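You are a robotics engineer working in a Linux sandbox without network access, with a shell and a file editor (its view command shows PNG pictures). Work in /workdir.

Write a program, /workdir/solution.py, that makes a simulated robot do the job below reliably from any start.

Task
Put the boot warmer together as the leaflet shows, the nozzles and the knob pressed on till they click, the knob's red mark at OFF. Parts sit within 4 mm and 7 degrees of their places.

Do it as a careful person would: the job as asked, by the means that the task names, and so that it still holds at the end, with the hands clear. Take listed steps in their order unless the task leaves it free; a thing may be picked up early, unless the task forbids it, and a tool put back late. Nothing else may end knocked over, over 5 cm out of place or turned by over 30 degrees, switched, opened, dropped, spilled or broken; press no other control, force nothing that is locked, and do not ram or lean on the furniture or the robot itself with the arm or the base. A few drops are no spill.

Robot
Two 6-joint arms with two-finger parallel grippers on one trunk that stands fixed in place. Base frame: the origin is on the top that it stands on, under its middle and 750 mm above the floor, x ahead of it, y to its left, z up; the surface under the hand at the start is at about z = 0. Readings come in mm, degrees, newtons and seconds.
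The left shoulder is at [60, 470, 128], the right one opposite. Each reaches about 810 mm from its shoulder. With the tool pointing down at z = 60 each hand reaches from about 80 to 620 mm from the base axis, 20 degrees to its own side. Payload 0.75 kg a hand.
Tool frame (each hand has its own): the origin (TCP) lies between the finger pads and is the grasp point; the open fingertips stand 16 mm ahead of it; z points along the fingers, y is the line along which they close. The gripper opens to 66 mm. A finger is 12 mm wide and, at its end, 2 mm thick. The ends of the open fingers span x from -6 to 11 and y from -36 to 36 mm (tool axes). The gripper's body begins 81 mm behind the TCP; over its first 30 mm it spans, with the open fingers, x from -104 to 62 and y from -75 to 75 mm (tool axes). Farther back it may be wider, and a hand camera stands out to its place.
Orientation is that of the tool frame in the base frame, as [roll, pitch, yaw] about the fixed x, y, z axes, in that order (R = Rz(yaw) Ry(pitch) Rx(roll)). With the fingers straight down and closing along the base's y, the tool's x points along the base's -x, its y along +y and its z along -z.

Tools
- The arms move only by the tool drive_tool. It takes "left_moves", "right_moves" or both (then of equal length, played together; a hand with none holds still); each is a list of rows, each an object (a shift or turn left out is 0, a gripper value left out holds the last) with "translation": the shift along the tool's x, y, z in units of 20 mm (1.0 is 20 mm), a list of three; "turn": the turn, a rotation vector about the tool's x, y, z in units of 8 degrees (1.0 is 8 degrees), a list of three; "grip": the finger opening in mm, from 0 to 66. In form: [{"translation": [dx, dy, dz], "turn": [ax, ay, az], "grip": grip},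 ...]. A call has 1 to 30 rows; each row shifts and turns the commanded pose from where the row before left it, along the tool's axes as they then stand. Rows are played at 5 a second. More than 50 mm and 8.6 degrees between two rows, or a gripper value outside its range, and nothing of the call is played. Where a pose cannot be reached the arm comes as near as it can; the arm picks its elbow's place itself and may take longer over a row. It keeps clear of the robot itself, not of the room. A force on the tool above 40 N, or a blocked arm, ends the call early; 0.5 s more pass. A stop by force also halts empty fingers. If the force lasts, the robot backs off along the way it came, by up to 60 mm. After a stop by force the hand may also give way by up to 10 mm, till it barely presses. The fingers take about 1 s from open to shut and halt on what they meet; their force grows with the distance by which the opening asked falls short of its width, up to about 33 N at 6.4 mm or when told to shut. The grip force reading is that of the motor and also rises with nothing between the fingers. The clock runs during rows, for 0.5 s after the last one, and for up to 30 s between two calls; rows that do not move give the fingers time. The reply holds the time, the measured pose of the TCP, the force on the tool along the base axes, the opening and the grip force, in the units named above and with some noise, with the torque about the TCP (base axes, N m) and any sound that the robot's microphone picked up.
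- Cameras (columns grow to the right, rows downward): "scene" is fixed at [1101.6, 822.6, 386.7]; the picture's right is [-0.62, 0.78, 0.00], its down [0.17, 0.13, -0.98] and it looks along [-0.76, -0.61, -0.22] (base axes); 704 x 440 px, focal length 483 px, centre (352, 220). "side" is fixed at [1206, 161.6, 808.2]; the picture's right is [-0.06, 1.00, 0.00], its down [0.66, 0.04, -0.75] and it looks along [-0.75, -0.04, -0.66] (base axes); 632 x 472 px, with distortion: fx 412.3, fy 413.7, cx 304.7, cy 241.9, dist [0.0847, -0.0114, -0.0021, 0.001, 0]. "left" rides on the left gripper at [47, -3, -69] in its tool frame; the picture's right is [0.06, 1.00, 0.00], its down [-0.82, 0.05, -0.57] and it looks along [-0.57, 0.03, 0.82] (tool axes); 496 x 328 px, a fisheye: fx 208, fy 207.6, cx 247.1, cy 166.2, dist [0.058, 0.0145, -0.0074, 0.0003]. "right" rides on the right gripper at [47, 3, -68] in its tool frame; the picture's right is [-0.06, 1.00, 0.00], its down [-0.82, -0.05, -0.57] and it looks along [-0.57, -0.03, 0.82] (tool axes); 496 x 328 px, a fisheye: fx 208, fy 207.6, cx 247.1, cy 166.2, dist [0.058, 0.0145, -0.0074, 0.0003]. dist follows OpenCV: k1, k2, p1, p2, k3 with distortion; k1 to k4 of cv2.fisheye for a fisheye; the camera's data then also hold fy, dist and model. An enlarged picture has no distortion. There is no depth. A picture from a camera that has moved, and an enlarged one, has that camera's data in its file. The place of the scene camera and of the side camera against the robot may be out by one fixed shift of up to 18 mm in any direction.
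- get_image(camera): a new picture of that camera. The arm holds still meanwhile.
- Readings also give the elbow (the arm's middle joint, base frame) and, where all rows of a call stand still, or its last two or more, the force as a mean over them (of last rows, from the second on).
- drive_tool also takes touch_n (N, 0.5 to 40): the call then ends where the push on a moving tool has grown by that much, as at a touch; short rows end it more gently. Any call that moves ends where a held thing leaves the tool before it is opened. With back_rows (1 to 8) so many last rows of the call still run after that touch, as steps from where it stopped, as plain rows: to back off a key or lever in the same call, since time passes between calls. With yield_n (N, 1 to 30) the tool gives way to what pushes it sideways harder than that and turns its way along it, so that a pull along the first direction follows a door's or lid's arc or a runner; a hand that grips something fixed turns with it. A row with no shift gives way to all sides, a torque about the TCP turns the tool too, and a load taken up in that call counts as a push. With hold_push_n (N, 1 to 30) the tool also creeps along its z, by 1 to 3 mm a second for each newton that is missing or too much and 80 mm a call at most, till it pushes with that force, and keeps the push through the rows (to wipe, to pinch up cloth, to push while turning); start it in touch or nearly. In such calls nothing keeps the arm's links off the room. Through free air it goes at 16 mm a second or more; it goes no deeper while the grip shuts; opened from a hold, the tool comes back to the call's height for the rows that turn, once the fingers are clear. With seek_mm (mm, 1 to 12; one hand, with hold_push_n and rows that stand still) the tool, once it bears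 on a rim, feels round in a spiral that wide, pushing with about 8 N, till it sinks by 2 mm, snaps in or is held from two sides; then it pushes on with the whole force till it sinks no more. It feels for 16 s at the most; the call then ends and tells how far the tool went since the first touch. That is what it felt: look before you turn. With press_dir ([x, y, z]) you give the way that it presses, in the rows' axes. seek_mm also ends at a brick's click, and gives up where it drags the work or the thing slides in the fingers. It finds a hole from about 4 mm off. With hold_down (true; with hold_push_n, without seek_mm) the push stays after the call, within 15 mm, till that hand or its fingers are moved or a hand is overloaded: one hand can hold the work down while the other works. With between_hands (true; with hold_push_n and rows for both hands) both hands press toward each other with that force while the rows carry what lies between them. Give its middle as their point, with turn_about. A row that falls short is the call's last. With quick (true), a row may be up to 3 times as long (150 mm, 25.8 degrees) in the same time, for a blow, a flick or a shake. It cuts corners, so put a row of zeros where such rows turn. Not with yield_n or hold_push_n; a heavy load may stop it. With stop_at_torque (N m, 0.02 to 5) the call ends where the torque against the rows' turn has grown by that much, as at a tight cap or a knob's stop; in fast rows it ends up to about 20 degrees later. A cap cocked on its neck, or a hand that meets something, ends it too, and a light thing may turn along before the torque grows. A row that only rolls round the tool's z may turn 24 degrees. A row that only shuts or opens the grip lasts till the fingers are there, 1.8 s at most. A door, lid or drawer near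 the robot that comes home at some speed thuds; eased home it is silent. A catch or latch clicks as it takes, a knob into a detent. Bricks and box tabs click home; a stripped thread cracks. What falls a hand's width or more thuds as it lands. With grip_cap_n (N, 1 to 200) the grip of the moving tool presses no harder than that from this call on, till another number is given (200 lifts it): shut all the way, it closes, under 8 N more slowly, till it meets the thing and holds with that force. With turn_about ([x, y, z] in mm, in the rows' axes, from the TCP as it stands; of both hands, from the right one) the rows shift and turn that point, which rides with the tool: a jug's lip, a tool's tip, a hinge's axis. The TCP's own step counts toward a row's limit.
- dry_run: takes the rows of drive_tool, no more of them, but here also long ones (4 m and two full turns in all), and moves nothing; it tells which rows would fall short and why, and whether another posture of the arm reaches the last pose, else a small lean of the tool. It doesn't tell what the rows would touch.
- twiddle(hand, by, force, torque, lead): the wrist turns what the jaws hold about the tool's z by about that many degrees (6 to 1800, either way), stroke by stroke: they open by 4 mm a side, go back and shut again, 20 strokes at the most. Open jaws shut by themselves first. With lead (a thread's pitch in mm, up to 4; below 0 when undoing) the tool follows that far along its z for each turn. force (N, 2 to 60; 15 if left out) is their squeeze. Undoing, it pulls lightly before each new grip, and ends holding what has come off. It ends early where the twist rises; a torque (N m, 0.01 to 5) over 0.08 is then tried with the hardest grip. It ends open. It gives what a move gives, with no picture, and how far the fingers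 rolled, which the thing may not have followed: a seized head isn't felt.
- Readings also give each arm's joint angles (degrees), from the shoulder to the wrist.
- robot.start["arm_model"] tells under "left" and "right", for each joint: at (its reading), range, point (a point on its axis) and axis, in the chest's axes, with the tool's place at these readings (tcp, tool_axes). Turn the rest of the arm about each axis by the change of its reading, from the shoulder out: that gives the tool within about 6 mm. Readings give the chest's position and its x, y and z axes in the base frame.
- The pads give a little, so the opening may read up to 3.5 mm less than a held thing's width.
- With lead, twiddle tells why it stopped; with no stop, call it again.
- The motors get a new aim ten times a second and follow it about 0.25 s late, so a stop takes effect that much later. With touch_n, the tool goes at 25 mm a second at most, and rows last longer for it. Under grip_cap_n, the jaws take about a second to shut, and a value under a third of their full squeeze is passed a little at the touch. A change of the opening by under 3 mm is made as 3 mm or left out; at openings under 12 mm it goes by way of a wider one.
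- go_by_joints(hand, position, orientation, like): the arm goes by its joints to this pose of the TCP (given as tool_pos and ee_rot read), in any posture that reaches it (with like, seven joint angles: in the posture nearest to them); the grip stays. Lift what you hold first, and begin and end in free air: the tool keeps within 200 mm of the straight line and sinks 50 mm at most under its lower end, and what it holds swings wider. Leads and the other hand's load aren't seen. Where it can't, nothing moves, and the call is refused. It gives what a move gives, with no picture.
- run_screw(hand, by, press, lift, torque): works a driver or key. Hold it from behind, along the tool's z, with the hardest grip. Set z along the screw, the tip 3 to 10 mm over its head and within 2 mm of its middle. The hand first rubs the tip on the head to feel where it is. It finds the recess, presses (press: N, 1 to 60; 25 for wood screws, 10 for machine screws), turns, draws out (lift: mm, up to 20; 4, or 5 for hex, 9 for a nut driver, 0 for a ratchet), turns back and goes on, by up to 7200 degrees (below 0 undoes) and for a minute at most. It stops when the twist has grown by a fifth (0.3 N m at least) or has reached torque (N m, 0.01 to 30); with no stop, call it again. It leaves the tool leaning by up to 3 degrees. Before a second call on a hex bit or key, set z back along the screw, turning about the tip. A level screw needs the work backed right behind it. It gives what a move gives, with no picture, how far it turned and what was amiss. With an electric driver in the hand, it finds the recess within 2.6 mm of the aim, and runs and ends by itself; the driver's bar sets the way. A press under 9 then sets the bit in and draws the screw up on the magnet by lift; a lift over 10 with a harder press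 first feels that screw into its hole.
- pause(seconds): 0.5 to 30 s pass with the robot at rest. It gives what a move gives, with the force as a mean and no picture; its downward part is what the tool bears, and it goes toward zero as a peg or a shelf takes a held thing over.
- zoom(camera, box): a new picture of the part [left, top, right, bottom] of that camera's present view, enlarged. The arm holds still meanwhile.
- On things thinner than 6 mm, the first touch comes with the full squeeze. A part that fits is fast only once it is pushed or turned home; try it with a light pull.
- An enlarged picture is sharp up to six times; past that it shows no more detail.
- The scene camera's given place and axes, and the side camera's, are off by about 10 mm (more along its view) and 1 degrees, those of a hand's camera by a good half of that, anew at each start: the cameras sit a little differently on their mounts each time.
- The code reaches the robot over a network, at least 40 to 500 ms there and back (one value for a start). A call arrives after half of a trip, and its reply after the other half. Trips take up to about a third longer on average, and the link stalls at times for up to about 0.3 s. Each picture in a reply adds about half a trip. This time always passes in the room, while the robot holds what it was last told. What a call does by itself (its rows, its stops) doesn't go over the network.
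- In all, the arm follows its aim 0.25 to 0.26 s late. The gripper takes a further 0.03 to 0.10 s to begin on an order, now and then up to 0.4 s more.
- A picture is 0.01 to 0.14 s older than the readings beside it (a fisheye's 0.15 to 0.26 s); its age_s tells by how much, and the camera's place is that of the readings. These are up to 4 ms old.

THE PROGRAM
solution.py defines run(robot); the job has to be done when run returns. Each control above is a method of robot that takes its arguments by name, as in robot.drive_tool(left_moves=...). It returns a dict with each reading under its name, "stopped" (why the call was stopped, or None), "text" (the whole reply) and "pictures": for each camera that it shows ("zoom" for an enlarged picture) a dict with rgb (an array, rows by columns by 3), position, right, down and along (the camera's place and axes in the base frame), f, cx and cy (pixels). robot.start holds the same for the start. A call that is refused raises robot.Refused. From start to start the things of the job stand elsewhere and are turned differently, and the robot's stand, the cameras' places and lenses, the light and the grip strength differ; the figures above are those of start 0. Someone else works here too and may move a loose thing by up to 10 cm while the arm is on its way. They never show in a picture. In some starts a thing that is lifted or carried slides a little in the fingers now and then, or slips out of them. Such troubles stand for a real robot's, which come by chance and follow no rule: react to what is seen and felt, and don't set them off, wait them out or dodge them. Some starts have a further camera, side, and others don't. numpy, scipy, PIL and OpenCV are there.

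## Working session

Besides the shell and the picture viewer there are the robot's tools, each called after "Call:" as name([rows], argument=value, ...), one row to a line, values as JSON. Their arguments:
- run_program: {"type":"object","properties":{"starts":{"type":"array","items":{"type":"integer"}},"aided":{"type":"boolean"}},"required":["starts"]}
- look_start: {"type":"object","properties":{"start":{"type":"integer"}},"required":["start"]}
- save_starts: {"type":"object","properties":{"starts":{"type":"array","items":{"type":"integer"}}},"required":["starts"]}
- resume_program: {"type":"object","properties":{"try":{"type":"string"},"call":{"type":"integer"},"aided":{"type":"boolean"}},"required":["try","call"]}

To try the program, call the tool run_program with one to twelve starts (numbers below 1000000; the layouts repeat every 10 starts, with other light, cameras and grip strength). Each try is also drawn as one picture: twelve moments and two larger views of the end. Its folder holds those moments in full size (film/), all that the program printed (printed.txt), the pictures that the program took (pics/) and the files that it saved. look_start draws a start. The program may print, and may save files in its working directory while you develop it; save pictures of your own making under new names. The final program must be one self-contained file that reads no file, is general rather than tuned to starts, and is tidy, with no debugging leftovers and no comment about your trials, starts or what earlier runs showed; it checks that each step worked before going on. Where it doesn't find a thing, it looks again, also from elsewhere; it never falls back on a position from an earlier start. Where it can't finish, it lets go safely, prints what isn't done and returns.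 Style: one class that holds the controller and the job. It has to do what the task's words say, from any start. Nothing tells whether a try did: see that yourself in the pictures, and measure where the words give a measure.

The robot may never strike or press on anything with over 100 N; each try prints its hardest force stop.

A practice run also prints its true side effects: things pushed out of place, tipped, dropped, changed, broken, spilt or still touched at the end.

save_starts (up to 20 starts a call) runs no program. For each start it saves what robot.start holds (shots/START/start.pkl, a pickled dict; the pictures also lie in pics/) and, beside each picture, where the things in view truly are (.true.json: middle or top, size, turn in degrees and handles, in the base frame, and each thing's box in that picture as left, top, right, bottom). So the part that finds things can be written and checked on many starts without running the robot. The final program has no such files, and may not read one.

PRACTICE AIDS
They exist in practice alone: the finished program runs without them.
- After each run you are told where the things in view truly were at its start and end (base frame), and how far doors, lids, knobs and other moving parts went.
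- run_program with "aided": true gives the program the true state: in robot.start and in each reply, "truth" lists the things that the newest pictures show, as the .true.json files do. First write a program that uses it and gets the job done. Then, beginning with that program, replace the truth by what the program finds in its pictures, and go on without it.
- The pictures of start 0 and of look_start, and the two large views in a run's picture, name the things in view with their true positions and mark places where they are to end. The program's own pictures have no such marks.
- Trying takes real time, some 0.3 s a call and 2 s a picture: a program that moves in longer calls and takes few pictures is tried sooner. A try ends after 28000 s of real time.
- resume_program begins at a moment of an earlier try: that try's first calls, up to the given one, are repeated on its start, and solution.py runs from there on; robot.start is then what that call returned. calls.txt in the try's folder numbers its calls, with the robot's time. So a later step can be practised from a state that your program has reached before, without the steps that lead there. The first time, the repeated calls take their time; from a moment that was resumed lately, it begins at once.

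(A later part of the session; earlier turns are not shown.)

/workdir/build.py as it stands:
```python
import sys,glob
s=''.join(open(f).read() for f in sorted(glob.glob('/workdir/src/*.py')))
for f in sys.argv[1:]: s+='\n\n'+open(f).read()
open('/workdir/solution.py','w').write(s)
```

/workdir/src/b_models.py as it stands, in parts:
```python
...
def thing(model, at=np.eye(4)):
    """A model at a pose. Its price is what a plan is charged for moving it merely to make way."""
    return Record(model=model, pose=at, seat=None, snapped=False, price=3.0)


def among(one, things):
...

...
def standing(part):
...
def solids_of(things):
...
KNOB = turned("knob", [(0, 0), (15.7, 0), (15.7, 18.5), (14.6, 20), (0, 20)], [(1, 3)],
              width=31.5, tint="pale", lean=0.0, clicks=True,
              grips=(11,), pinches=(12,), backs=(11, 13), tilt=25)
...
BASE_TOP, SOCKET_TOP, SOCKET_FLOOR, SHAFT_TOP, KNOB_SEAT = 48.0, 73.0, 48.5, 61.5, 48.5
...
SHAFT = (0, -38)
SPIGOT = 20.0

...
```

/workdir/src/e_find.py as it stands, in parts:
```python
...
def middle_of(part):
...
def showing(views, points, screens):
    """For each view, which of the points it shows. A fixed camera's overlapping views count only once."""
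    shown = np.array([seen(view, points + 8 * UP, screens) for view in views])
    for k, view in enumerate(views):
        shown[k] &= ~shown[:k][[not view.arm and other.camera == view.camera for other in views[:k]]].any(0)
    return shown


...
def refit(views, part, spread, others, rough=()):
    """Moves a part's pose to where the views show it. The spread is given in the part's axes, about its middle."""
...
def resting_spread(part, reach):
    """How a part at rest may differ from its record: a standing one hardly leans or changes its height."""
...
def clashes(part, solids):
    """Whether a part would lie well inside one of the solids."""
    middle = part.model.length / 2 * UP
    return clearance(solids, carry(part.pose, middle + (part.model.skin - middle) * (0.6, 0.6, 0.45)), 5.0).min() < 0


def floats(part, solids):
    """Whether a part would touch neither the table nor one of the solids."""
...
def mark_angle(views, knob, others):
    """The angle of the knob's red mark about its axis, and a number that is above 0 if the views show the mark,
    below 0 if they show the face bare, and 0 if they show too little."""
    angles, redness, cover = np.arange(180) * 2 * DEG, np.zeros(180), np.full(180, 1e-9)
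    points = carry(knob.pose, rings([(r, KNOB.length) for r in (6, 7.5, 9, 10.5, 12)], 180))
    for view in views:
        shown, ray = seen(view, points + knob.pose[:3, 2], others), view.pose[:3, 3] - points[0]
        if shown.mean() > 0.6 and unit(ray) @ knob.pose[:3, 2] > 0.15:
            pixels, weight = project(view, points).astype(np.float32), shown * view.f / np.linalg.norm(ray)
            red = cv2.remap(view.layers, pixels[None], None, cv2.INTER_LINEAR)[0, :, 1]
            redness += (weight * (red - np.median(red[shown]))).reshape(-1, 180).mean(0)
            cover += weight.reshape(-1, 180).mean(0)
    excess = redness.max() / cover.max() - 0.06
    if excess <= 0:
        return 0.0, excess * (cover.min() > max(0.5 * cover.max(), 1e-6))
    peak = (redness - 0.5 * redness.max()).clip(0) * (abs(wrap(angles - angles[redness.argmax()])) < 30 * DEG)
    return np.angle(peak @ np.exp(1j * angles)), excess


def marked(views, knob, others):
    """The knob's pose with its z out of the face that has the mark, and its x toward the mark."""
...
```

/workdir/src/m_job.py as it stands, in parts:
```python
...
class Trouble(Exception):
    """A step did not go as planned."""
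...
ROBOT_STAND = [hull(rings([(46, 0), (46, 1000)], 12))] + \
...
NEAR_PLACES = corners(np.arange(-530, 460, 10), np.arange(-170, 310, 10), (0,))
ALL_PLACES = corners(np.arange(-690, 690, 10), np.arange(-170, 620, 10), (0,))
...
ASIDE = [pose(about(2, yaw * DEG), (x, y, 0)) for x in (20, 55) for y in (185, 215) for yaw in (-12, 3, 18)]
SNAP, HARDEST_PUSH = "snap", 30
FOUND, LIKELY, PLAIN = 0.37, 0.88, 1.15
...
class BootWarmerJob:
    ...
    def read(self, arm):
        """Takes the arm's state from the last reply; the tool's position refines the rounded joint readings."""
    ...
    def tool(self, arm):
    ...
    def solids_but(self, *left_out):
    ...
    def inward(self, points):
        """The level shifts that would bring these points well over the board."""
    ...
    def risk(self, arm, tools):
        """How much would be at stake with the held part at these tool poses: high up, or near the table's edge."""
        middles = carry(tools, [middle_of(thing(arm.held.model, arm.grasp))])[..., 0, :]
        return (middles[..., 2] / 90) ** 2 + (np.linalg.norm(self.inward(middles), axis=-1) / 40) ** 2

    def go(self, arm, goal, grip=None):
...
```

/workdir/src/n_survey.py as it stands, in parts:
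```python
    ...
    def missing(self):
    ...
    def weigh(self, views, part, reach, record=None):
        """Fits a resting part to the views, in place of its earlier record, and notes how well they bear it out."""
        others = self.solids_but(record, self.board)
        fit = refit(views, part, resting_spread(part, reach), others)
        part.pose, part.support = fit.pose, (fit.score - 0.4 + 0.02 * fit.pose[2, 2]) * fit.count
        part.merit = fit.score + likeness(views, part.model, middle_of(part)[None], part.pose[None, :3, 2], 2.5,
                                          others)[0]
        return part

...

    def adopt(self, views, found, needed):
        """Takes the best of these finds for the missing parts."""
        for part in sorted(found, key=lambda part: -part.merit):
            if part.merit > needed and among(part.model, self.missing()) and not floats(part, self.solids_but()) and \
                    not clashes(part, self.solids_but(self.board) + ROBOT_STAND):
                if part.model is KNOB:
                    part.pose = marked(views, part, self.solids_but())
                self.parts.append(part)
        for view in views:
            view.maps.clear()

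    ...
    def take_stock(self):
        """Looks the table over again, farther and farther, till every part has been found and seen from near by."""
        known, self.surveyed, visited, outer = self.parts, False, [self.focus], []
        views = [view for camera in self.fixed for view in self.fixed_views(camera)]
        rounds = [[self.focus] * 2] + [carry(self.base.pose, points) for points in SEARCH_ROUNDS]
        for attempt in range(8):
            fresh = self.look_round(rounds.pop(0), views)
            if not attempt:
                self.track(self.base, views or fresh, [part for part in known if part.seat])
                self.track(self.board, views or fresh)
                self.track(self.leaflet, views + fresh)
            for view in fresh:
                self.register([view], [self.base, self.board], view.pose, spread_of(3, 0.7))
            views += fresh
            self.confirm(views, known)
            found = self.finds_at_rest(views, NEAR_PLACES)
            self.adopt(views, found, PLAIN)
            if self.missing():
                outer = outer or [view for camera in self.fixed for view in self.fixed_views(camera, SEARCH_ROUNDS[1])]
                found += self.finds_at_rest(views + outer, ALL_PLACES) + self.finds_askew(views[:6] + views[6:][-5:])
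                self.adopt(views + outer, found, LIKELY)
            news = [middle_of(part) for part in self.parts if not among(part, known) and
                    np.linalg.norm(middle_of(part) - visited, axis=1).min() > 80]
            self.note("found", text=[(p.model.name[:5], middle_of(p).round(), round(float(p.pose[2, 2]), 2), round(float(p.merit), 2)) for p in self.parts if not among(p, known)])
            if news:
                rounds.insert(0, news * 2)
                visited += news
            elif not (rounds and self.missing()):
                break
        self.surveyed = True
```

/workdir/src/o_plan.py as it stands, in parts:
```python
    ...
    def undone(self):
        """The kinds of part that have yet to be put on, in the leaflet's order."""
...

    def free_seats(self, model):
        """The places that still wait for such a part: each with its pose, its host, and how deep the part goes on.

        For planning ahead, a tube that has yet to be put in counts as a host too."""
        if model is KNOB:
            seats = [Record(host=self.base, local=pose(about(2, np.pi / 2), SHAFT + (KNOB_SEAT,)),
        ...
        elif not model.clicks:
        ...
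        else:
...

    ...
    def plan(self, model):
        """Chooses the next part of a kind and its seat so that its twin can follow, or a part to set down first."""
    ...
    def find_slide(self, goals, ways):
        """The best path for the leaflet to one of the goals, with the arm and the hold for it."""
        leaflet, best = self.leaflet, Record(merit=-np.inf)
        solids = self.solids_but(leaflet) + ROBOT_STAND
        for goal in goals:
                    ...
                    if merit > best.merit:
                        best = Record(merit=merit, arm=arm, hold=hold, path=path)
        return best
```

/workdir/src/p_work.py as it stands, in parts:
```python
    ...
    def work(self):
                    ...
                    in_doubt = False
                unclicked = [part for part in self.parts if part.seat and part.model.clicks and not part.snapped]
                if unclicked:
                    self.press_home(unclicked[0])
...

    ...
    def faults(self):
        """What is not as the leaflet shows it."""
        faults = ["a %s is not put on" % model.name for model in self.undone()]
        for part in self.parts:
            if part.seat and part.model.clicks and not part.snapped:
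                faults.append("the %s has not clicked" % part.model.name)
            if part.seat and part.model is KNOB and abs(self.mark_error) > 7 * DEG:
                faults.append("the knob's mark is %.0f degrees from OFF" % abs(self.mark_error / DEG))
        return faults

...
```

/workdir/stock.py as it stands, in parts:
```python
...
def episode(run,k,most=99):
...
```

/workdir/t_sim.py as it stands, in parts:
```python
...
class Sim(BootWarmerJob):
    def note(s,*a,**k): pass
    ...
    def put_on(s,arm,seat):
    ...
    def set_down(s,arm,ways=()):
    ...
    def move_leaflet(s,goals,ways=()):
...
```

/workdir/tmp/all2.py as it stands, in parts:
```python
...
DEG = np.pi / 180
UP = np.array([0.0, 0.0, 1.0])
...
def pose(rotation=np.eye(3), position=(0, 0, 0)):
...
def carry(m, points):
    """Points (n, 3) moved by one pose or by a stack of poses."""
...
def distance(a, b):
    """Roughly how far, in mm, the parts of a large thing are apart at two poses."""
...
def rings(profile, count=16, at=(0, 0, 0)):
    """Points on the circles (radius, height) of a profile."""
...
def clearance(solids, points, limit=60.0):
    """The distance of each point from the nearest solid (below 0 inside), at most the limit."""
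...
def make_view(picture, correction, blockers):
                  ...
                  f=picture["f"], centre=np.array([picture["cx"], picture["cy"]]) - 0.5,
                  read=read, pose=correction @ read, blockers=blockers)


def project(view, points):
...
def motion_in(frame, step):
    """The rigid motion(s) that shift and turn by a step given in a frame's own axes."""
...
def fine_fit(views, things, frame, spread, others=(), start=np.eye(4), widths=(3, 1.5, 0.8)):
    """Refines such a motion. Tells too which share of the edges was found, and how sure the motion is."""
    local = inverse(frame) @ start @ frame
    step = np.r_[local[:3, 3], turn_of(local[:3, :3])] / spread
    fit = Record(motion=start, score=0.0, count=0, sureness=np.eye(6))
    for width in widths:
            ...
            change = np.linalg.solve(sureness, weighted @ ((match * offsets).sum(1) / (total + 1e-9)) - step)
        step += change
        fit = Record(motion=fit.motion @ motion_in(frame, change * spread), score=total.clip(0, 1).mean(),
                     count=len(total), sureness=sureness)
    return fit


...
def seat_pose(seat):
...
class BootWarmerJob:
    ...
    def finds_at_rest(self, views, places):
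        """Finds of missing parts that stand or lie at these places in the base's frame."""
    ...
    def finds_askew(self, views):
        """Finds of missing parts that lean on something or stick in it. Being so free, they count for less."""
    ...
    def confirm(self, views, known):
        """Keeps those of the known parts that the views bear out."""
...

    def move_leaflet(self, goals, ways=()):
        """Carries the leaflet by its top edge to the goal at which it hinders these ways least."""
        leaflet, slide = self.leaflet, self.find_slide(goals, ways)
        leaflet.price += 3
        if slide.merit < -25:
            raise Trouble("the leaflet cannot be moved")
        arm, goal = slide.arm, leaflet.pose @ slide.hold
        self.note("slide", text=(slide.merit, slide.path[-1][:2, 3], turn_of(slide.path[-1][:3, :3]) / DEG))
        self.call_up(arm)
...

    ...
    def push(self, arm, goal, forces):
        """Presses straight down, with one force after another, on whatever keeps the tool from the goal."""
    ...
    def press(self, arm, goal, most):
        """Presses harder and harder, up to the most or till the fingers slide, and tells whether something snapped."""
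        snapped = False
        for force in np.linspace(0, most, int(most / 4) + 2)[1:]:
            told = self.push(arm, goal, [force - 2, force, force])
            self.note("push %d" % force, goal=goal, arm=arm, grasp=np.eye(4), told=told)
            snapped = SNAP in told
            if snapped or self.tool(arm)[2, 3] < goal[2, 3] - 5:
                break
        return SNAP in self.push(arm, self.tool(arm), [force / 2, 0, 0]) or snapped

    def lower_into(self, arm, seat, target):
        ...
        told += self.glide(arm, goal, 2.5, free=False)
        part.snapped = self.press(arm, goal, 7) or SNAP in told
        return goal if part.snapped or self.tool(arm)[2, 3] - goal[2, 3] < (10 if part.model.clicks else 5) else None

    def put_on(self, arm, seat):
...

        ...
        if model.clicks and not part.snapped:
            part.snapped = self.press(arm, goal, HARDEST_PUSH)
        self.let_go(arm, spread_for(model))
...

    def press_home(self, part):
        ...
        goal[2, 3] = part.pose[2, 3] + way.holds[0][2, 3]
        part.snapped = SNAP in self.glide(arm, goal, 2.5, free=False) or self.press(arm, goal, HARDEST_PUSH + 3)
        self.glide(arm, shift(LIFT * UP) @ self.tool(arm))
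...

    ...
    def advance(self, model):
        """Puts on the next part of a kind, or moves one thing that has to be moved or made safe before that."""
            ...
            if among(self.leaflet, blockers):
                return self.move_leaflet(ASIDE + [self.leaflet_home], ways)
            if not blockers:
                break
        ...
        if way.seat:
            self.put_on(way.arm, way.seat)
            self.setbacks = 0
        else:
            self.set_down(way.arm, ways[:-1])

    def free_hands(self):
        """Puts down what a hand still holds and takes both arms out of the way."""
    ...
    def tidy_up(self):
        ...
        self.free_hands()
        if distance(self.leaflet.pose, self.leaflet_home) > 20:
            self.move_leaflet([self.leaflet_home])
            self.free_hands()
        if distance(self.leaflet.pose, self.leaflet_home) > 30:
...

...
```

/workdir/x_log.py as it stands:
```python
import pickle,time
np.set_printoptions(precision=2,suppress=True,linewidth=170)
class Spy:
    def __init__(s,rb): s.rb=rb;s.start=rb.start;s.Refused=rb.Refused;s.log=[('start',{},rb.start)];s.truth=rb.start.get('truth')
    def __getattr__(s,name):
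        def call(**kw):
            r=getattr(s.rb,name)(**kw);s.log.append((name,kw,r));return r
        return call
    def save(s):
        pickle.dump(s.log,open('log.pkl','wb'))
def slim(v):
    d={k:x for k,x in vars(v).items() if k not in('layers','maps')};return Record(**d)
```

```bash
cd /workdir && pkill -f t_ph2.py; python3 - <<'E'
def sub(p,a,b,n=1):
    s=open(p).read();assert s.count(a)>=1,(p,a);assert n is None or s.count(a)==n,(p,a,s.count(a));open(p,'w').write(s.replace(a,b))
D,E_,M,N,O,P=['src/%s.py'%x for x in('d_vision','e_find','m_job','n_survey','o_plan','p_work')]
sub(D,'''read=read, pose=correction @ read, blockers=blockers)''','''read=read, pose=correction @ read, blockers=blockers, origin=tuple(picture["position"]))''')
sub(D,'''    """Refines such a motion. Tells too which share of the edges was found, and how sure the motion is."""''',
'''    """Refines such a motion. Tells too which share of the edges was found, how many views bear it out by themselves,
    and how sure the motion is."""''')
sub(D,'''fit = Record(motion=start, score=0.0, count=0, sureness=np.eye(6))''','''fit = Record(motion=start, score=0.0, count=0, witnesses=0, sureness=np.eye(6))''')
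sub(D,'''        step += change
        fit = Record(motion=fit.motion @ motion_in(frame, change * spread), score=total.clip(0, 1).mean(),
                     count=len(total), sureness=sureness)''','''        step += change
        by_view = np.split(total.clip(0, 1), np.cumsum([len(one[0]) for one in found]))
        fit = Record(motion=fit.motion @ motion_in(frame, change * spread), score=total.clip(0, 1).mean(),
                     count=len(total), witnesses=sum(one.sum() > 0.45 * max(len(one), 15) for one in by_view),
                     sureness=sureness)''')
sub(E_,'''        shown[k] &= ~shown[:k][[not view.arm and other.camera == view.camera for other in views[:k]]].any(0)
    return shown
''','''        shown[k] &= ~shown[:k][[other.origin == view.origin for other in views[:k]]].any(0)
    return shown


def independent(views, point):
    """The views, but of a fixed camera's only the one that has the point nearest to its middle."""
    views = sorted(views, key=lambda view: -abs(project(view, point) / view.size - 0.5).max())
    return list({view.origin: view for view in views}.values())
''')
sub(E_,'''    """Whether a part would lie well inside one of the solids."""
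    middle = part.model.length / 2 * UP
    return clearance(solids, carry(part.pose, middle + (part.model.skin - middle) * (0.6, 0.6, 0.45)), 5.0).min() < 0''',
'''    """Whether a part would lie well inside one of the solids. The knob is small enough to sink into a socket."""
    middle, core = part.model.length / 2 * UP, 0.1 if part.model is KNOB else (0.6, 0.6, 0.45)
    return clearance(solids, carry(part.pose, middle + (part.model.skin - middle) * core), 5.0).min() < 0''')
sub(E_,'''rings([(r, KNOB.length) for r in''','''rings([(r, MARK_TOP) for r in''')
sub('src/b_models.py','''SPIGOT = 20.0''','''SPIGOT, MARK_TOP = 20.0, 20.3''')
sub(N,'''        others = self.solids_but(record, self.board)
        fit = refit(views, part, resting_spread(part, reach), others)
        part.pose, part.support = fit.pose, (fit.score - 0.4 + 0.02 * fit.pose[2, 2]) * fit.count
''','''        views, others = independent(views, middle_of(part)), self.solids_but(record, self.board)
        fit = refit(views, part, resting_spread(part, reach), others)
        part.pose, part.witnesses = fit.pose, fit.witnesses
        part.support = (fit.score - 0.4 + 0.02 * fit.pose[2, 2]) * fit.count
''')
sub(N,'''    def adopt(self, views, found, needed):
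        """Takes the best of these finds for the missing parts."""
        for part in sorted(found, key=lambda part: -part.merit):
            if part.merit > needed and among(part.model, self.missing()) and not floats(part, self.solids_but()) and \\
                    not clashes(part, self.solids_but(self.board) + ROBOT_STAND):
                if part.model is KNOB:
                    part.pose = marked(views, part, self.solids_but())
                self.parts.append(part)
        for view in views:
''','''    def plausible(self, found, needed):
        """Those of the finds, best first, that could be a missing part."""
        for part in sorted(found, key=lambda part: -part.merit):
            if part.merit > needed and among(part.model, self.missing()) and not floats(part, self.solids_but()) and \\
                    not clashes(part, self.solids_but(self.board) + ROBOT_STAND):
                yield part

    def adopt(self, views, found, needed):
        """Takes the best finds that show from two sides for the missing parts. One may have fallen into its place."""
        for part in self.plausible([part for part in found if part.witnesses > 1], needed):
            if part.model is KNOB:
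                part.pose = marked(views, part, self.solids_but())
            for seat in self.free_seats(part.model) if part.model is not KNOB else ():
                x, y, z = part.pose[:3, 3] - seat_pose(seat)[:3, 3]
                if among(seat.host, self.parts + [self.base]) and standing(part) and \\
                        np.hypot(x, y) < 6 and z < (17 if part.model.clicks else 5):
                    part.seat = seat
            self.parts.append(part)
        for view in views:
''')
sub(N,'''            news = [middle_of(part) for part in self.parts if not among(part, known) and
                    np.linalg.norm(middle_of(part) - visited, axis=1).min() > 80]
''','''            news = [middle_of(part) for part in self.parts + list(self.plausible(found, LIKELY)) if
                    not among(part, known) and np.linalg.norm(middle_of(part) - visited, axis=1).min() > 80][:1]
''')
sub(N,'''        for attempt in range(8):
            fresh''','''        for attempt in range(9):
            fresh''')
sub(N,'''for p in self.parts if not among(p, known)])''','''for p in self.parts if not among(p, known)] + ["lead", np.round(news)])''')
sub(M,'''        """How much would be at stake with the held part at these tool poses: high up, or near the table's edge."""
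        middles = carry(tools, [middle_of(thing(arm.held.model, arm.grasp))])[..., 0, :]
        return (middles[..., 2] / 90) ** 2 + (np.linalg.norm(self.inward(middles), axis=-1) / 40) ** 2
''','''        """How much would be at stake with the held part at these tool poses: high up, near the table's edge, or,
        for the knob, over a socket."""
        middles = carry(tools, [middle_of(thing(arm.held.model, arm.grasp))])[..., 0, :]
        from_sockets = clearance(solids_of([self.base])[1:], middles * (1, 1, 0) + SOCKET_TOP * UP)
        return (middles[..., 2] / 90) ** 2 + (np.linalg.norm(self.inward(middles), axis=-1) / 40) ** 2 + \\
            (arm.held.model is KNOB) * (35 - from_sockets).clip(0)
''')
# pressing
sub(P,'''        """Presses harder and harder, up to the most or till the fingers slide, and tells whether something snapped."""
        snapped = False
''','''        """Presses harder and harder, up to the most or till the fingers slide.

        Tells whether something snapped, and how far short of the goal the tool stayed."""
''')
sub(P,'''            snapped = SNAP in told
            if snapped or self.tool(arm)[2, 3] < goal[2, 3] - 5:
                break
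        return SNAP in self.push(arm, self.tool(arm), [force / 2, 0, 0]) or snapped
''','''            short = self.tool(arm)[2, 3] - goal[2, 3]
            if SNAP in told or short < -5:
                break
        return SNAP in told + self.push(arm, self.tool(arm), [force / 2, 0, 0]), short
''')
sub(P,'''        part.snapped = self.press(arm, goal, 7) or SNAP in told
        return goal if part.snapped or self.tool(arm)[2, 3] - goal[2, 3] < (10 if part.model.clicks else 5) else None
''','''        snapped, short = self.press(arm, goal, 11 if part.model.clicks else 7)
        part.snapped = snapped or SNAP in told
        return goal if part.snapped or short < (seat.depth - 5 if part.model.clicks else 5) else None
''')
sub(P,'''part.snapped = self.press(arm, goal, HARDEST_PUSH)''','''part.snapped = self.press(arm, goal, HARDEST_PUSH)[0]''')
sub(P,'''or self.press(arm, goal, HARDEST_PUSH + 3)''','''or self.press(arm, goal, HARDEST_PUSH + 3)[0]''')
# leaflet
sub(P,'''    def move_leaflet(self, goals, ways=()):
        """Carries the leaflet by its top edge to the goal at which it hinders these ways least."""
        leaflet, slide = self.leaflet, self.find_slide(goals, ways)
        leaflet.price += 3
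        if slide.merit < -25:
            raise Trouble("the leaflet cannot be moved")
        arm, goal = slide.arm, leaflet.pose @ slide.hold
''','''    def move_leaflet(self, slide):
        """Carries the leaflet by its top edge along a path."""
        leaflet, arm, goal = self.leaflet, slide.arm, self.leaflet.pose @ slide.hold
        leaflet.price += 3
''')
sub(P,'''                return self.move_leaflet(ASIDE + [self.leaflet_home], ways)
''','''                slide = self.find_slide(ASIDE + [self.leaflet_home], ways)
                if slide:
                    return self.move_leaflet(slide)
                self.leaflet.price = np.inf
                return self.advance(model)
''')
sub(P,'''            self.put_on(way.arm, way.seat)
            self.setbacks = 0
        else:
            self.set_down(way.arm, ways[:-1])
''','''            self.put_on(way.arm, way.seat)
            self.setbacks = 0
        else:
            self.set_down(way.arm, ways[:-1])
        self.leaflet.price = min(self.leaflet.price, 12)
''')
sub(P,'''        if distance(self.leaflet.pose, self.leaflet_home) > 20:
            self.move_leaflet([self.leaflet_home])
''','''        slide = distance(self.leaflet.pose, self.leaflet_home) > 20 and self.find_slide([self.leaflet_home], ())
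        if slide:
            self.move_leaflet(slide)
''')
sub(O,'''        """The best path for the leaflet to one of the goals, with the arm and the hold for it."""
        leaflet, best = self.leaflet, Record(merit=-np.inf)
''','''        """The best path for the leaflet to one of the goals, with the arm and the hold for it, or None.

        At its goal the leaflet should hinder these ways least."""
        leaflet, best = self.leaflet, Record(merit=-25, arm=None)
''')
sub(O,'''hold=hold, path=path)
        return best''','''hold=hold, path=path)
        return best if best.arm else None''')
E
grep -n "move_leaflet\|find_slide" t_sim.py x*.py | head; sed -n '/def take_stock/,$p' src/n_survey.py
```

```text
t_sim.py:17:    def move_leaflet(s,goals,ways=()):
t_sim.py:18:        t=time.time();sl=s.find_slide(goals,ways);s.leaflet.price+=3;s.leaflet.pose=sl.path[-1]
t_sim.py:27:    if distance(j.leaflet.pose,j.leaflet_home)>20: j.move_leaflet([j.leaflet_home])
    def take_stock(self):
        """Looks the table over again, farther and farther, till every part has been found and seen from near by."""
        known, self.surveyed, visited, outer = self.parts, False, [self.focus], []
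        views = [view for camera in self.fixed for view in self.fixed_views(camera)]
        rounds = [[self.focus] * 2] + [carry(self.base.pose, points) for points in SEARCH_ROUNDS]
        for attempt in range(9):
            fresh = self.look_round(rounds.pop(0), views)
            if not attempt:
                self.track(self.base, views or fresh, [part for part in known if part.seat])
                self.track(self.board, views or fresh)
                self.track(self.leaflet, views + fresh)
            for view in fresh:
                self.register([view], [self.base, self.board], view.pose, spread_of(3, 0.7))
            views += fresh
            self.confirm(views, known)
            found = self.finds_at_rest(views, NEAR_PLACES)
            self.adopt(views, found, PLAIN)
            if self.missing():
                outer = outer or [view for camera in self.fixed for view in self.fixed_views(camera, SEARCH_ROUNDS[1])]
                found += self.finds_at_rest(views + outer, ALL_PLACES) + self.finds_askew(views[:6] + views[6:][-5:])
                self.adopt(views + outer, found, LIKELY)
            news = [middle_of(part) for part in self.parts + list(self.plausible(found, LIKELY)) if
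                    not among(part, known) and np.linalg.norm(middle_of(part) - visited, axis=1).min() > 80][:1]
            self.note("found", text=[(p.model.name[:5], middle_of(p).round(), round(float(p.pose[2, 2]), 2), round(float(p.merit), 2)) for p in self.parts if not among(p, known)] + ["lead", np.round(news)])
            if news:
                rounds.insert(0, news * 2)
                visited += news
            elif not (rounds and self.missing()):
                break
        self.surveyed = True
```

```bash
cd /workdir && python3 - <<'E'
def sub(p,a,b,n=1):
    s=open(p).read();assert s.count(a)>=1,(p,a);assert n is None or s.count(a)==n,(p,a,s.count(a));open(p,'w').write(s.replace(a,b))
P='src/p_work.py'
sub('src/b_models.py','''seat=None, snapped=False, price=3.0)''','''seat=None, snapped=False, presses=0, price=3.0)''')
sub(P,'''[40])
        if not''','''[40])
        part.presses += 1
        if not''')
sub(P,'''                unclicked = [part for part in self.parts if part.seat and part.model.clicks and not part.snapped]
''','''                unclicked = [part for part in self.unclicked() if part.presses < 2]
''')
sub(P,'''        faults = ["a %s is not put on" % model.name for model in self.undone()]
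        for part in self.parts:
            if part.seat and part.model.clicks and not part.snapped:
                faults.append("the %s has not clicked" % part.model.name)
            if part.seat and part.model is KNOB and abs(self.mark_error) > 7 * DEG:
                faults.append("the knob's mark is %.0f degrees from OFF" % abs(self.mark_error / DEG))
        return faults''','''        faults = ["a %s is not put on" % model.name for model in self.undone()] + \\
            ["the %s was not heard to click" % part.model.name for part in self.unclicked()]
        if abs(self.mark_error) > 7 * DEG:
            faults.append("the knob's mark is %.0f degrees from OFF" % abs(self.mark_error / DEG))
        return faults''')
sub('src/o_plan.py','''    def free_seats(self, model):''','''    def unclicked(self):
        return [part for part in self.parts if part.seat and part.model.clicks and not part.snapped]

    def free_seats(self, model):''')
sub('t_sim.py','''    def move_leaflet(s,goals,ways=()):
        t=time.time();sl=s.find_slide(goals,ways);s.leaflet''','''    def move_leaflet(s,sl):
        t=time.time();s.leaflet''')
sub('t_sim.py','j.move_leaflet([j.leaflet_home])','j.move_leaflet(j.find_slide([j.leaflet_home],()))')
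E
cat > t_s6.py <<'E'
from stock import *
from __main__ import *
for a in sys.argv[1:]:
    run,k,most=a.split(':');t0=time.time();j,allv,tr=episode('026_start'+run,int(k),int(most))
    L=open('runs/026_start%s/dev.txt'%run).read().split('\n');drop=[l for l in L if ' DROP ' in l and int(l.split()[0])<int(k)][-1];print(drop[:120])
    c=carry(j.base.pose,[eval(drop.split('->')[1])[0][1]])[0];j.focus=carry(j.base.pose,[eval(drop.split('from')[1].split('->')[0])])[0]*(1,1,0)+30*UP
    def istrue(p): return any(p.model.name.split()[0] in t['name'] and np.linalg.norm(middle_of(p)-t['centre'])<14 for t in tr)
    known=[p for p in j.parts if istrue(p) and np.linalg.norm(middle_of(p)-c)>20];nf=2*len(j.fixed)
    for p in j.parts: p.presses=0
    views=allv[:nf]+[v for v in allv if v.arm][:2];outer=[v for v in allv[nf:] if not v.arm]
    j.confirm(views,known);found=j.finds_at_rest(views,NEAR_PLACES);j.adopt(views,found,PLAIN)
    if j.missing():
        found+=j.finds_at_rest(views+outer,ALL_PLACES)+j.finds_askew(views);j.adopt(views+outer,found,LIKELY)
    show=lambda p:(p.model.name[:5],middle_of(p).round().astype(int).tolist(),round(float(p.pose[2,2]),2),round(float(p.merit),2),int(p.witnesses),istrue(p))
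    print(' new',[show(p) for p in j.parts if not among(p,known)],'leads',[show(p) for p in j.plausible(found,LIKELY)][:4],'%.0f s'%(time.time()-t0),flush=True)
    j.surveyed=True;j.setbacks=1
    for p in j.parts:
        if not among(p,known): j.note('plan',way=j.plan(p.model))
E
(timeout 560 python3 t_s6.py 48:95:14 48:309:14 45:174:14 > tmp/o1.txt 2>&1 &); timeout 560 python3 t_s6.py 41:109:14 45:87:14 45:354:14 36:629:14 2>&1 | cut -c1-260; cut -c1-260 tmp/o1.txt
```

```text
77 228 DROP knob carry from [20, 31, 163] -> [('timer', [34, 25, 77], 70)]
109 369 stock [('mitte', 1.56), ('boot ', 1.59), ('mitte', 1.37), ('short', 1.27), ('boot ', 1.21), ('short', 1.28), ('long ', 1.2), ('long ', 1.2)]
 new [('knob', [442, 98, 86], 0.36, 1.32, 4, True)] leads [] 65 s
109 369 plan knob m-7.8 at [442.  98.  86.]L left PINCH tilt45 z11 b11 sk0 op52 q[-35.  38.  62. -25.  81. -65.]
77 221 DROP knob lift from [105, 106, 30] -> [('timer', [103, 115, 10], 0)]
87 246 stock [('boot ', 1.46), ('boot ', 1.37), ('mitte', 1.48), ('mitte', 1.37), ('short', 1.21), ('long ', 1.26), ('long ', 1.28), ('short', 1.3)]
 new [('knob', [450, 193, 19], 1.0, 1.31, 4, True)] leads [] 11 s
87 246 plan knob m-4.3 at [450. 193.  19.] left seat tilt35 z11 b13 sk0 op52 q[-21.  27.  99. -43.  53. 101.]
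342 1013 DROP short carry from [341, -26, 110] -> [('short', [378, 21, 9], 88)]
354 1045 stock [('boot ', 1.49), ('knob', 1.34), ('boot ', 1.43), ('mitte', 1.49), ('mitte', 1.44), ('long ', 1.26), ('long ', 1.12), ('short', 1.17)]
 new [('short', [712, 318, 17], 0.03, 1.23, 4, True)] leads [] 11 s
354 1045 plan short tube m-8.4 at [712. 318.  17.]L left PINCH tilt63 z59 b7 sk17 op54 q[ -6.  57.  43. -28.  57. -98.]
Traceback (most recent call last):
  File "/workdir/t_s6.py", line 4, in <module>
    run,k,most=a.split(':');t0=time.time();j,allv,tr=episode('026_start'+run,int(k),int(most))
                                                     ~~~~~~~^^^^^^^^^^^^^^^^^^^^^^^^^^^^^^^^^^
  File "/workdir/stock.py", line 16, in episode
    a=max(i for i in range(k) if log[i][0]=='pause' or log[i][2].get('stopped'))
ValueError: max() iterable argument is empty
79 245 DROP knob carry from [26, 57, 178] -> [('timer', [66, 210, 1], 180)]
95 303 stock [('mitte', 1.65), ('mitte', 1.44), ('boot ', 1.47), ('boot ', 1.47), ('short', 1.18), ('short', 1.26), ('long ', 1.24), ('long ', 1.24)]
 new [('knob', [341, 245, 10], -1.0, 1.31, 2, True)] leads [] 10 s
95 303 plan knob m-3.8 at [341. 245.  10.]L left PINCH tilt131 z12 b13 sk2 op54 q[-13.  15. 132. -69.  52. -42.]
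297 862 DROP short carry from [-88, 113, 92] -> [('short', [-85, 90, 18], 88)]
309 894 stock [('mitte', 1.62), ('mitte', 1.53), ('boot ', 1.4), ('boot ', 1.59), ('short', 1.15), ('long ', 1.23), ('long ', 1.18), ('knob', 1.38)]
 new [('short', [321, 53, 26], 0.04, 1.21, 3, True)] leads [] 12 s
```

```bash
cd /workdir && cat t_s5.py; sleep 20; cut -c1-260 tmp/o1.txt | tail -4; cat allplan.sh t_sim.py
```

```text
# initial search on the ten layouts
from t_parts import *
from t_plan import job
for n in map(int,sys.argv[1:]):
    V,F,base,board,leaf=setup(n);views=V+F[2:];j=job(n);j.base,j.board,j.leaflet,j.parts=base,board,leaf,[]
    t=time.time();j.adopt(views,j.finds_at_rest(views,NEAR_PLACES),LIKELY)
    print(n,'%.0fs'%(time.time()-t),' '.join('%s %.2f d%.0f e%.0f|'%(p.model.name[:2],p.merit,match(n,base,p)[0],match(n,base,p)[2]-match(n,base,p)[1]) for p in j.parts),flush=True)
154 388 DROP short lift from [-8, 121, 76] -> [('short', [-61, 230, 8], 88)]
174 457 stock [('boot ', 1.49), ('knob', 1.31), ('boot ', 1.34), ('mitte', 1.42), ('mitte', 1.43), ('long ', 1.24), ('long ', 1.26), ('short', 1.31)]
 new [('short', [252, 160, 18], 0.04, 1.21, 4, True)] leads [] 7 s
174 457 plan short tube m-4.2 at [252. 160.  18.]L left seat tilt45 z58 b6 sk0 op52 q[-80.  25. 109.  41.  72.  48.]
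(python3 t_sim.py ${1:-0 1 12 4 3} > tmp/o1 2>&1 &  python3 t_sim.py ${2:-5 7 8 9 6} > tmp/o2 2>&1; wait); cat tmp/o1 tmp/o2 | sed 's/\.\([] ]\)/\1/g; s/  */ /g'
from t_plan import *
BootWarmerJob.note=lambda *a,**k:None
def describe(w):
    h=w.holds[0];t=w.part.pose@h
    return f"{w.part.model.name[:5]} {w.arm.side[0]} m{w.merit:.1f} tilt{np.arccos(-h[2,2])/DEG:.0f}{' flip' if h[2,0]>0 else ''} z{aim_of(h)[2]:.0f} b{np.linalg.norm(h[:3,3]-aim_of(h)):.0f} op{w.opening:.0f} {middle_of(w.part).round()[:2]}{'' if standing(w.part) else 'L'} sk{np.arcsin(abs(h[2,1]))/DEG:.0f} q{(posture(w.arm.shoulder,t)/DEG).round()[1:]}"
class Sim(BootWarmerJob):
    def note(s,*a,**k): pass
    def pick(s,w):
        s.w=w;w.arm.held=w.part;g=inverse(w.holds[0]);aim=aim_of(w.holds[0])
        w.arm.grasp=twist(np.r_[0,0,0,turn_of(swing(g[:3,2],unit(g[:3,2]*(1,0,1))))],carry(g,[aim])[0])@g
    def put_on(s,arm,seat):
        p=arm.held;p.seat=seat;p.pose=seat_pose(seat);arm.held=None
        if s.w.merit<-4.5: print(' put',describe(s.w))
    def set_down(s,arm,ways=()):
        t=time.time();p=arm.held;d=describe(s.w);p.pose=s.find_rest(arm,ways);p.price+=2;arm.held=None
        print(' clear' if ways else ' stage',d,'->',middle_of(p).round()[:2],p.pose[:3,2].round(1),'%.0fs'%(time.time()-t))
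    def move_leaflet(s,sl):
        t=time.time();s.leaflet.price+=3;s.leaflet.pose=sl.path[-1]
        print(' leaflet m%.1f'%sl.merit,sl.arm.side,sl.path[-1][:2,3].round(),round(yaw(sl.path[-1])),'for',ways and describe(ways[0]),'%.0fs'%(time.time()-t))
if __name__=='__main__':
  for n in map(int,sys.argv[1:]):
    j=job(n);j.__class__=Sim;j.leaflet_home=j.leaflet.pose;t0=time.time();print('==',n)
    for k in range(22):
        if not j.undone(): break
        try: j.advance(j.undone()[0])
        except Trouble as e: print(' TROUBLE',e);break
    if distance(j.leaflet.pose,j.leaflet_home)>20: j.move_leaflet(j.find_slide([j.leaflet_home],()))
    print(' steps',k,'%.0fs'%(time.time()-t0))
```

```bash
cd /workdir && sed -i 's/views=V+F\[2:\];/views=V+F[2:];[setattr(v,"origin",tuple(v.read[:3,3])) for v in views];/; s/%s %.2f d%.0f e%.0f|/%s %.2f w%d d%.0f e%.0f|/; s/p.merit,match/p.merit,p.witnesses,match/' t_s5.py && (timeout 560 python3 t_s5.py 0 1 12 3 4 > tmp/o1.txt 2>&1 &); timeout 560 python3 t_s5.py 5 6 7 8 9 2>&1 | cut -c1-260; sleep 15; cut -c1-260 tmp/o1.txt
```

```text
5 64s bo 1.51 w6 d1 e0| bo 1.44 w9 d1 e0| kn 1.44 w11 d1 e0| mi 1.35 w10 d1 e-1| mi 1.33 w10 d1 e-1| lo 1.22 w6 d1 e0| lo 1.20 w10 d1 e0| sh 1.18 w8 d1 e0| sh 1.10 w5 d1 e0|
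6 64s kn 1.49 w12 d1 e0| mi 1.40 w11 d1 e-1| sh 1.35 w12 d0 e0| bo 1.34 w10 d1 e-0| mi 1.34 w8 d1 e-0| sh 1.25 w8 d1 e0| lo 1.17 w9 d0 e0| lo 1.12 w5 d1 e0| bo 1.10 w8 d1 e-0|
7 66s mi 1.60 w10 d1 e-1| kn 1.52 w11 d0 e0| mi 1.45 w11 d2 e-0| sh 1.33 w11 d1 e0| bo 1.30 w9 d0 e-1| lo 1.27 w8 d1 e0| sh 1.25 w12 d1 e0| bo 1.21 w6 d1 e-0| lo 1.19 w8 d0 e0|
8 64s mi 1.58 w11 d1 e0| bo 1.58 w7 d1 e-0| mi 1.54 w11 d1 e-1| bo 1.38 w10 d1 e1| sh 1.35 w11 d0 e0| sh 1.30 w11 d1 e0| kn 1.27 w10 d1 e0| lo 1.18 w6 d1 e0| lo 1.13 w10 d1 e0|
9 58s mi 1.58 w11 d1 e0| bo 1.51 w9 d1 e0| bo 1.50 w8 d1 e-0| mi 1.47 w12 d1 e-1| kn 1.37 w10 d0 e0| sh 1.30 w10 d1 e0| sh 1.20 w10 d1 e0| lo 1.11 w11 d1 e0| lo 1.06 w4 d2 e0|
0 63s kn 1.27 w7 d1 e1| mi 1.27 w10 d1 e-0| bo 1.26 w6 d1 e1| sh 1.19 w10 d0 e0| sh 1.16 w11 d0 e0| bo 1.16 w7 d1 e-1| mi 1.14 w10 d1 e-1| lo 1.05 w8 d1 e0| lo 0.95 w3 d2 e1|
1 59s mi 1.58 w12 d1 e0| mi 1.47 w11 d1 e-1| kn 1.46 w11 d1 e0| bo 1.38 w9 d1 e0| sh 1.35 w8 d1 e0| lo 1.35 w6 d1 e0| bo 1.35 w5 d1 e-0| sh 1.33 w11 d1 e0| lo 1.23 w8 d1 e0|
12 61s mi 1.63 w11 d1 e0| kn 1.45 w11 d1 e0| sh 1.41 w11 d0 e0| bo 1.40 w8 d1 e0| sh 1.31 w13 d0 e0| mi 1.29 w12 d1 e-0| bo 1.29 w8 d1 e0| lo 1.22 w9 d1 e0| lo 1.11 w10 d0 e0|
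3 61s mi 1.68 w12 d0 e0| bo 1.47 w6 d1 e0| kn 1.45 w11 d0 e0| mi 1.43 w10 d1 e-1| lo 1.37 w6 d1 e-0| sh 1.25 w11 d1 e0| lo 1.23 w9 d1 e0| bo 1.23 w6 d1 e0| sh 1.22 w12 d1 e0|
4 60s mi 1.63 w12 d1 e0| mi 1.51 w12 d1 e-1| bo 1.48 w11 d1 e0| sh 1.43 w12 d0 e0| kn 1.35 w12 d1 e0| sh 1.31 w14 d1 e0| bo 1.28 w9 d2 e1| lo 1.26 w12 d1 e0| lo 1.25 w5 d1 e0|
```

```bash
cd /workdir && sed -i 's/one.sum() > 0.45 \* max/one.sum() > 0.4 * max/' src/d_vision.py && python3 build.py x_log.py x_dev.py x7.py && python3 -c "import ast;ast.parse(open('solution.py').read())"
```

```text
(no output)
```

Call:
run_program(starts=[49,50,51,52,53,54], aided=true)

```text
start 49: the program ran to its end; ended at 1042 s after 514 calls; force stops 0; side effects: none; picture: runs/027_start49/film.png
truly, at the start (base frame, mm): long air tube middle [265.0, -275.0, 83.0], turned -46.0 degrees; short air tube middle [308.0, 148.0, 53.0], turned -84.0 degrees; short air tube middle [561.0, 238.0, 62.0], turned -161.0 degrees; long air tube middle [677.0, 115.0, 83.0], turned -143.0 degrees; boot nozzle middle [236.0, -136.0, 34.0], turned 164.0 degrees; mitten nozzle middle [398.0, -138.0, 19.0], turned -13.0 degrees; mitten nozzle middle [601.0, 148.0, 46.0], turned 45.0 degrees; boot nozzle middle [655.0, 202.0, 43.0], turned 45.0 degrees; timer knob middle [426.0, 287.0, 10.0], turned 47.0 degrees; boot warmer leaflet middle [148.0, 256.0, 133.0], turned 42.0 degrees; boot warmer base middle [442.0, 53.0, 46.0], turned 45.0 degrees; warmer parts board middle [421.0, 74.0, 15.0], turned 45.0 degrees; press pan middle [333.0, 162.0, -125.0], turned 45.0 degrees
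truly, at the end (base frame, mm): long air tube middle [355.0, 4.0, 140.0], turned -140.0 degrees; short air tube middle [445.0, 95.0, 110.0], turned -78.0 degrees; short air tube middle [399.0, 50.0, 110.0], turned -97.0 degrees; long air tube middle [490.0, 141.0, 140.0], turned 143.0 degrees; boot nozzle middle [490.0, 141.0, 236.0], turned 80.0 degrees; mitten nozzle middle [399.0, 50.0, 179.0], turned -78.0 degrees; mitten nozzle middle [445.0, 95.0, 179.0], turned 21.0 degrees; boot nozzle middle [355.0, 4.0, 236.0], turned 40.0 degrees; timer knob middle [469.0, 26.0, 67.0], turned 45.0 degrees; yellow t-shirt middle [555.0, 599.0, 34.0], its own corners (two of the hem, then the upper outer ends) [[581.0, 663.0, 1.0], [578.0, 593.0, 1.0], [470.0, 528.0, 1.0], [510.0, 619.0, 1.0]], the middle of its top edge [529.0, 601.0, 64.0], 17% lying open; boot warmer leaflet middle [149.0, 246.0, 133.0], turned 42.0 degrees
done: the boot warmer is put together
cpu 142

start 50: the program ran to its end; ended at 735 s after 245 calls; force stops 8, the hardest at 50 N; side effects: bd tube3 is still touched; picture: runs/027_start50/film.png
truly, at the start (base frame, mm): long air tube middle [170.0, -210.0, 83.0], turned -155.0 degrees; short air tube middle [291.0, -51.0, 62.0], turned 45.0 degrees; short air tube middle [546.0, 204.0, 62.0], turned 45.0 degrees; long air tube middle [568.0, 270.0, 92.0], turned -6.0 degrees; boot nozzle middle [318.0, -248.0, 25.0], turned 130.0 degrees; mitten nozzle middle [393.0, -178.0, 18.0], turned 8.0 degrees; mitten nozzle middle [620.0, 133.0, 28.0], turned 47.0 degrees; boot nozzle middle [655.0, 202.0, 43.0], turned 45.0 degrees; timer knob middle [358.0, 217.0, 10.0], turned 33.0 degrees; empty cider bottle middle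 [85.0, 792.0, 200.0], turned -45.0 degrees; empty drink can middle [148.0, 912.0, 111.0], turned -23.0 degrees; boot warmer base middle [442.0, 53.0, 46.0], turned 45.0 degrees; warmer parts board middle [421.0, 74.0, 15.0], turned 45.0 degrees; yellow t-shirt middle [555.0, 599.0, 34.0], its own corners (two of the hem, then the upper outer ends) [[581.0, 663.0, 1.0], [578.0, 594.0, 1.0], [470.0, 528.0, 1.0], [510.0, 620.0, 1.0]], the middle of its top edge [529.0, 602.0, 64.0], 17% lying open; empty drink can middle [141.0, 1018.0, 111.0], turned -67.0 degrees; boot warmer leaflet middle [156.0, 241.0, 133.0], turned 42.0 degrees
truly, at the end (base frame, mm): long air tube middle [170.0, -210.0, 83.0], turned -155.0 degrees; short air tube middle [190.0, 33.0, 17.0], turned 48.0 degrees; short air tube middle [296.0, 167.0, 54.0], turned -125.0 degrees; long air tube middle [571.0, 266.0, 92.0], turned -3.0 degrees; boot nozzle middle [337.0, -260.0, 24.0], turned 34.0 degrees; mitten nozzle middle [446.0, -165.0, 18.0], turned 56.0 degrees; mitten nozzle middle [628.0, 134.0, 28.0], turned 91.0 degrees; boot nozzle middle [661.0, 203.0, 43.0], turned 48.0 degrees; timer knob middle [485.0, 18.0, 67.0], turned 47.0 degrees; boot warmer leaflet middle [156.0, 240.0, 133.0], turned 42.0 degrees; warmer parts board middle [434.0, 63.0, 15.0], turned 48.0 degrees; boot warmer base middle [456.0, 43.0, 46.0], turned 48.0 degrees; valve bank base middle [353.0, 142.0, -312.0], turned 45.0 degrees
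setback: dropped on purpose
setback: the short tube did not stay where it was set down
setback: dropped on purpose
setback: stopped in row 7 (left hand): the force on the tool passed its limit at 50 N (the readings are from after the stop); the commanded pose is now the measured one
setback: stopped in row 7 (left hand): the force on the tool passed its limit at 45 N (the readings are from after the stop); the commanded pose is now the measured one
setback: stopped in row 7 (left hand): the force on the tool passed its limit at 46 N (the readings are from after the stop); the commanded pose is now the measured one
setback: stopped in row 7 (left hand): the force on the tool passed its limit at 44 N (the readings are from after the stop); the commanded pose is now the measured one
setback: stopped in row 11 (left hand): the force on the tool passed its limit at 41 N (the readings are from after the stop); the commanded pose is now the measured one
setback: stopped in row 6 (left hand): the force on the tool passed its limit at 46 N (the readings are from after the stop); the commanded pose is now the measured one
setback: stopped in row 5 (left hand): the force on the tool passed its limit at 50 N (the readings are from after the stop); the commanded pose is now the measured one
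setback: stopped in row 5 (left hand): the force on the tool passed its limit at 44 N (the readings are from after the stop); the commanded pose is now the measured one
not done: the leaflet or a hand is not back in its place; a short tube is not put on; a short tube is not put on; a mitten nozzle is not put on; a mitten nozzle is not put on; a long tube is not put on; a long tube is not put on; a boot nozzle is not put on; a boot nozzle is not put on
cpu 157

start 51: the program ran to its end; ended at 1648 s after 693 calls; force stops 0; side effects: none; picture: runs/027_start51/film.png
truly, at the start (base frame, mm): long air tube middle [163.0, -242.0, 18.0], turned -40.0 degrees; short air tube middle [330.0, 175.0, 53.0], turned -139.0 degrees; short air tube middle [528.0, 231.0, 62.0], turned 97.0 degrees; long air tube middle [595.0, 253.0, 92.0], turned 45.0 degrees; boot nozzle middle [208.0, -276.0, 25.0], turned 51.0 degrees; mitten nozzle middle [233.0, -9.0, 28.0], turned -49.0 degrees; mitten nozzle middle [601.0, 149.0, 46.0], turned 45.0 degrees; boot nozzle middle [655.0, 202.0, 43.0], turned 45.0 degrees; timer knob middle [418.0, 253.0, 10.0], turned 67.0 degrees; boot warmer leaflet middle [191.0, 264.0, 133.0], turned 37.0 degrees; boot warmer base middle [442.0, 53.0, 46.0], turned 45.0 degrees; warmer parts board middle [421.0, 74.0, 15.0], turned 45.0 degrees
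truly, at the end (base frame, mm): long air tube middle [354.0, 5.0, 140.0], turned 101.0 degrees; short air tube middle [399.0, 50.0, 110.0], turned 89.0 degrees; short air tube middle [444.0, 95.0, 110.0], turned 72.0 degrees; long air tube middle [490.0, 140.0, 140.0], turned -80.0 degrees; boot nozzle middle [354.0, 5.0, 236.0], turned 16.0 degrees; mitten nozzle middle [399.0, 50.0, 180.0], turned -159.0 degrees; mitten nozzle middle [444.0, 95.0, 179.0], turned -9.0 degrees; boot nozzle middle [490.0, 140.0, 236.0], turned 62.0 degrees; timer knob middle [468.0, 26.0, 67.0], turned 47.0 degrees; boot warmer leaflet middle [189.0, 267.0, 133.0], turned 37.0 degrees; yellow t-shirt middle [555.0, 599.0, 34.0], its own corners (two of the hem, then the upper outer ends) [[581.0, 663.0, 1.0], [578.0, 594.0, 1.0], [470.0, 528.0, 1.0], [510.0, 620.0, 1.0]], the middle of its top edge [529.0, 602.0, 64.0], 17% lying open
setback: dropped on purpose
setback: dropped on purpose
done: the boot warmer is put together
cpu 291

start 52: the simulator could not run this start; take another

start 53: the program ran to its end; ended at 1503 s after 694 calls; force stops 0; side effects: none; picture: runs/027_start53/film.png
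truly, at the start (base frame, mm): long air tube middle [157.0, -204.0, 18.0], turned 143.0 degrees; short air tube middle [263.0, 55.0, 62.0], turned 156.0 degrees; short air tube middle [584.0, 34.0, 53.0], turned -81.0 degrees; long air tube middle [682.0, 134.0, 83.0], turned -64.0 degrees; boot nozzle middle [229.0, -238.0, 25.0], turned 176.0 degrees; mitten nozzle middle [360.0, -108.0, 28.0], turned 117.0 degrees; mitten nozzle middle [545.0, 206.0, 46.0], turned -156.0 degrees; boot nozzle middle [744.0, 189.0, 25.0], turned -45.0 degrees; timer knob middle [490.0, 245.0, 19.0], turned 10.0 degrees; boot warmer leaflet middle [178.0, 235.0, 133.0], turned 30.0 degrees; boot warmer base middle [442.0, 53.0, 46.0], turned 45.0 degrees; warmer parts board middle [421.0, 74.0, 15.0], turned 45.0 degrees
truly, at the end (base frame, mm): long air tube middle [354.0, 5.0, 140.0], turned -93.0 degrees; short air tube middle [444.0, 96.0, 110.0], turned -176.0 degrees; short air tube middle [400.0, 51.0, 110.0], turned -110.0 degrees; long air tube middle [489.0, 141.0, 140.0], turned -125.0 degrees; boot nozzle middle [354.0, 5.0, 236.0], turned 107.0 degrees; mitten nozzle middle [400.0, 51.0, 179.0], turned -142.0 degrees; mitten nozzle middle [444.0, 96.0, 179.0], turned -121.0 degrees; boot nozzle middle [489.0, 141.0, 236.0], turned 68.0 degrees; timer knob middle [469.0, 26.0, 67.0], turned 45.0 degrees; yellow t-shirt middle [555.0, 599.0, 34.0], its own corners (two of the hem, then the upper outer ends) [[581.0, 663.0, 1.0], [578.0, 593.0, 1.0], [470.0, 528.0, 1.0], [510.0, 619.0, 1.0]], the middle of its top edge [529.0, 601.0, 64.0], 17% lying open; boot warmer leaflet middle [180.0, 245.0, 133.0], turned 30.0 degrees
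setback: stopped in row 10 (right hand): the held thing left the tool; the commanded pose is now the measured one
setback: dropped on purpose
setback: dropped on purpose
setback: dropped on purpose
setback: dropped on purpose
done: the boot warmer is put together
cpu 170

start 54: the simulator could not run this start; take another
```

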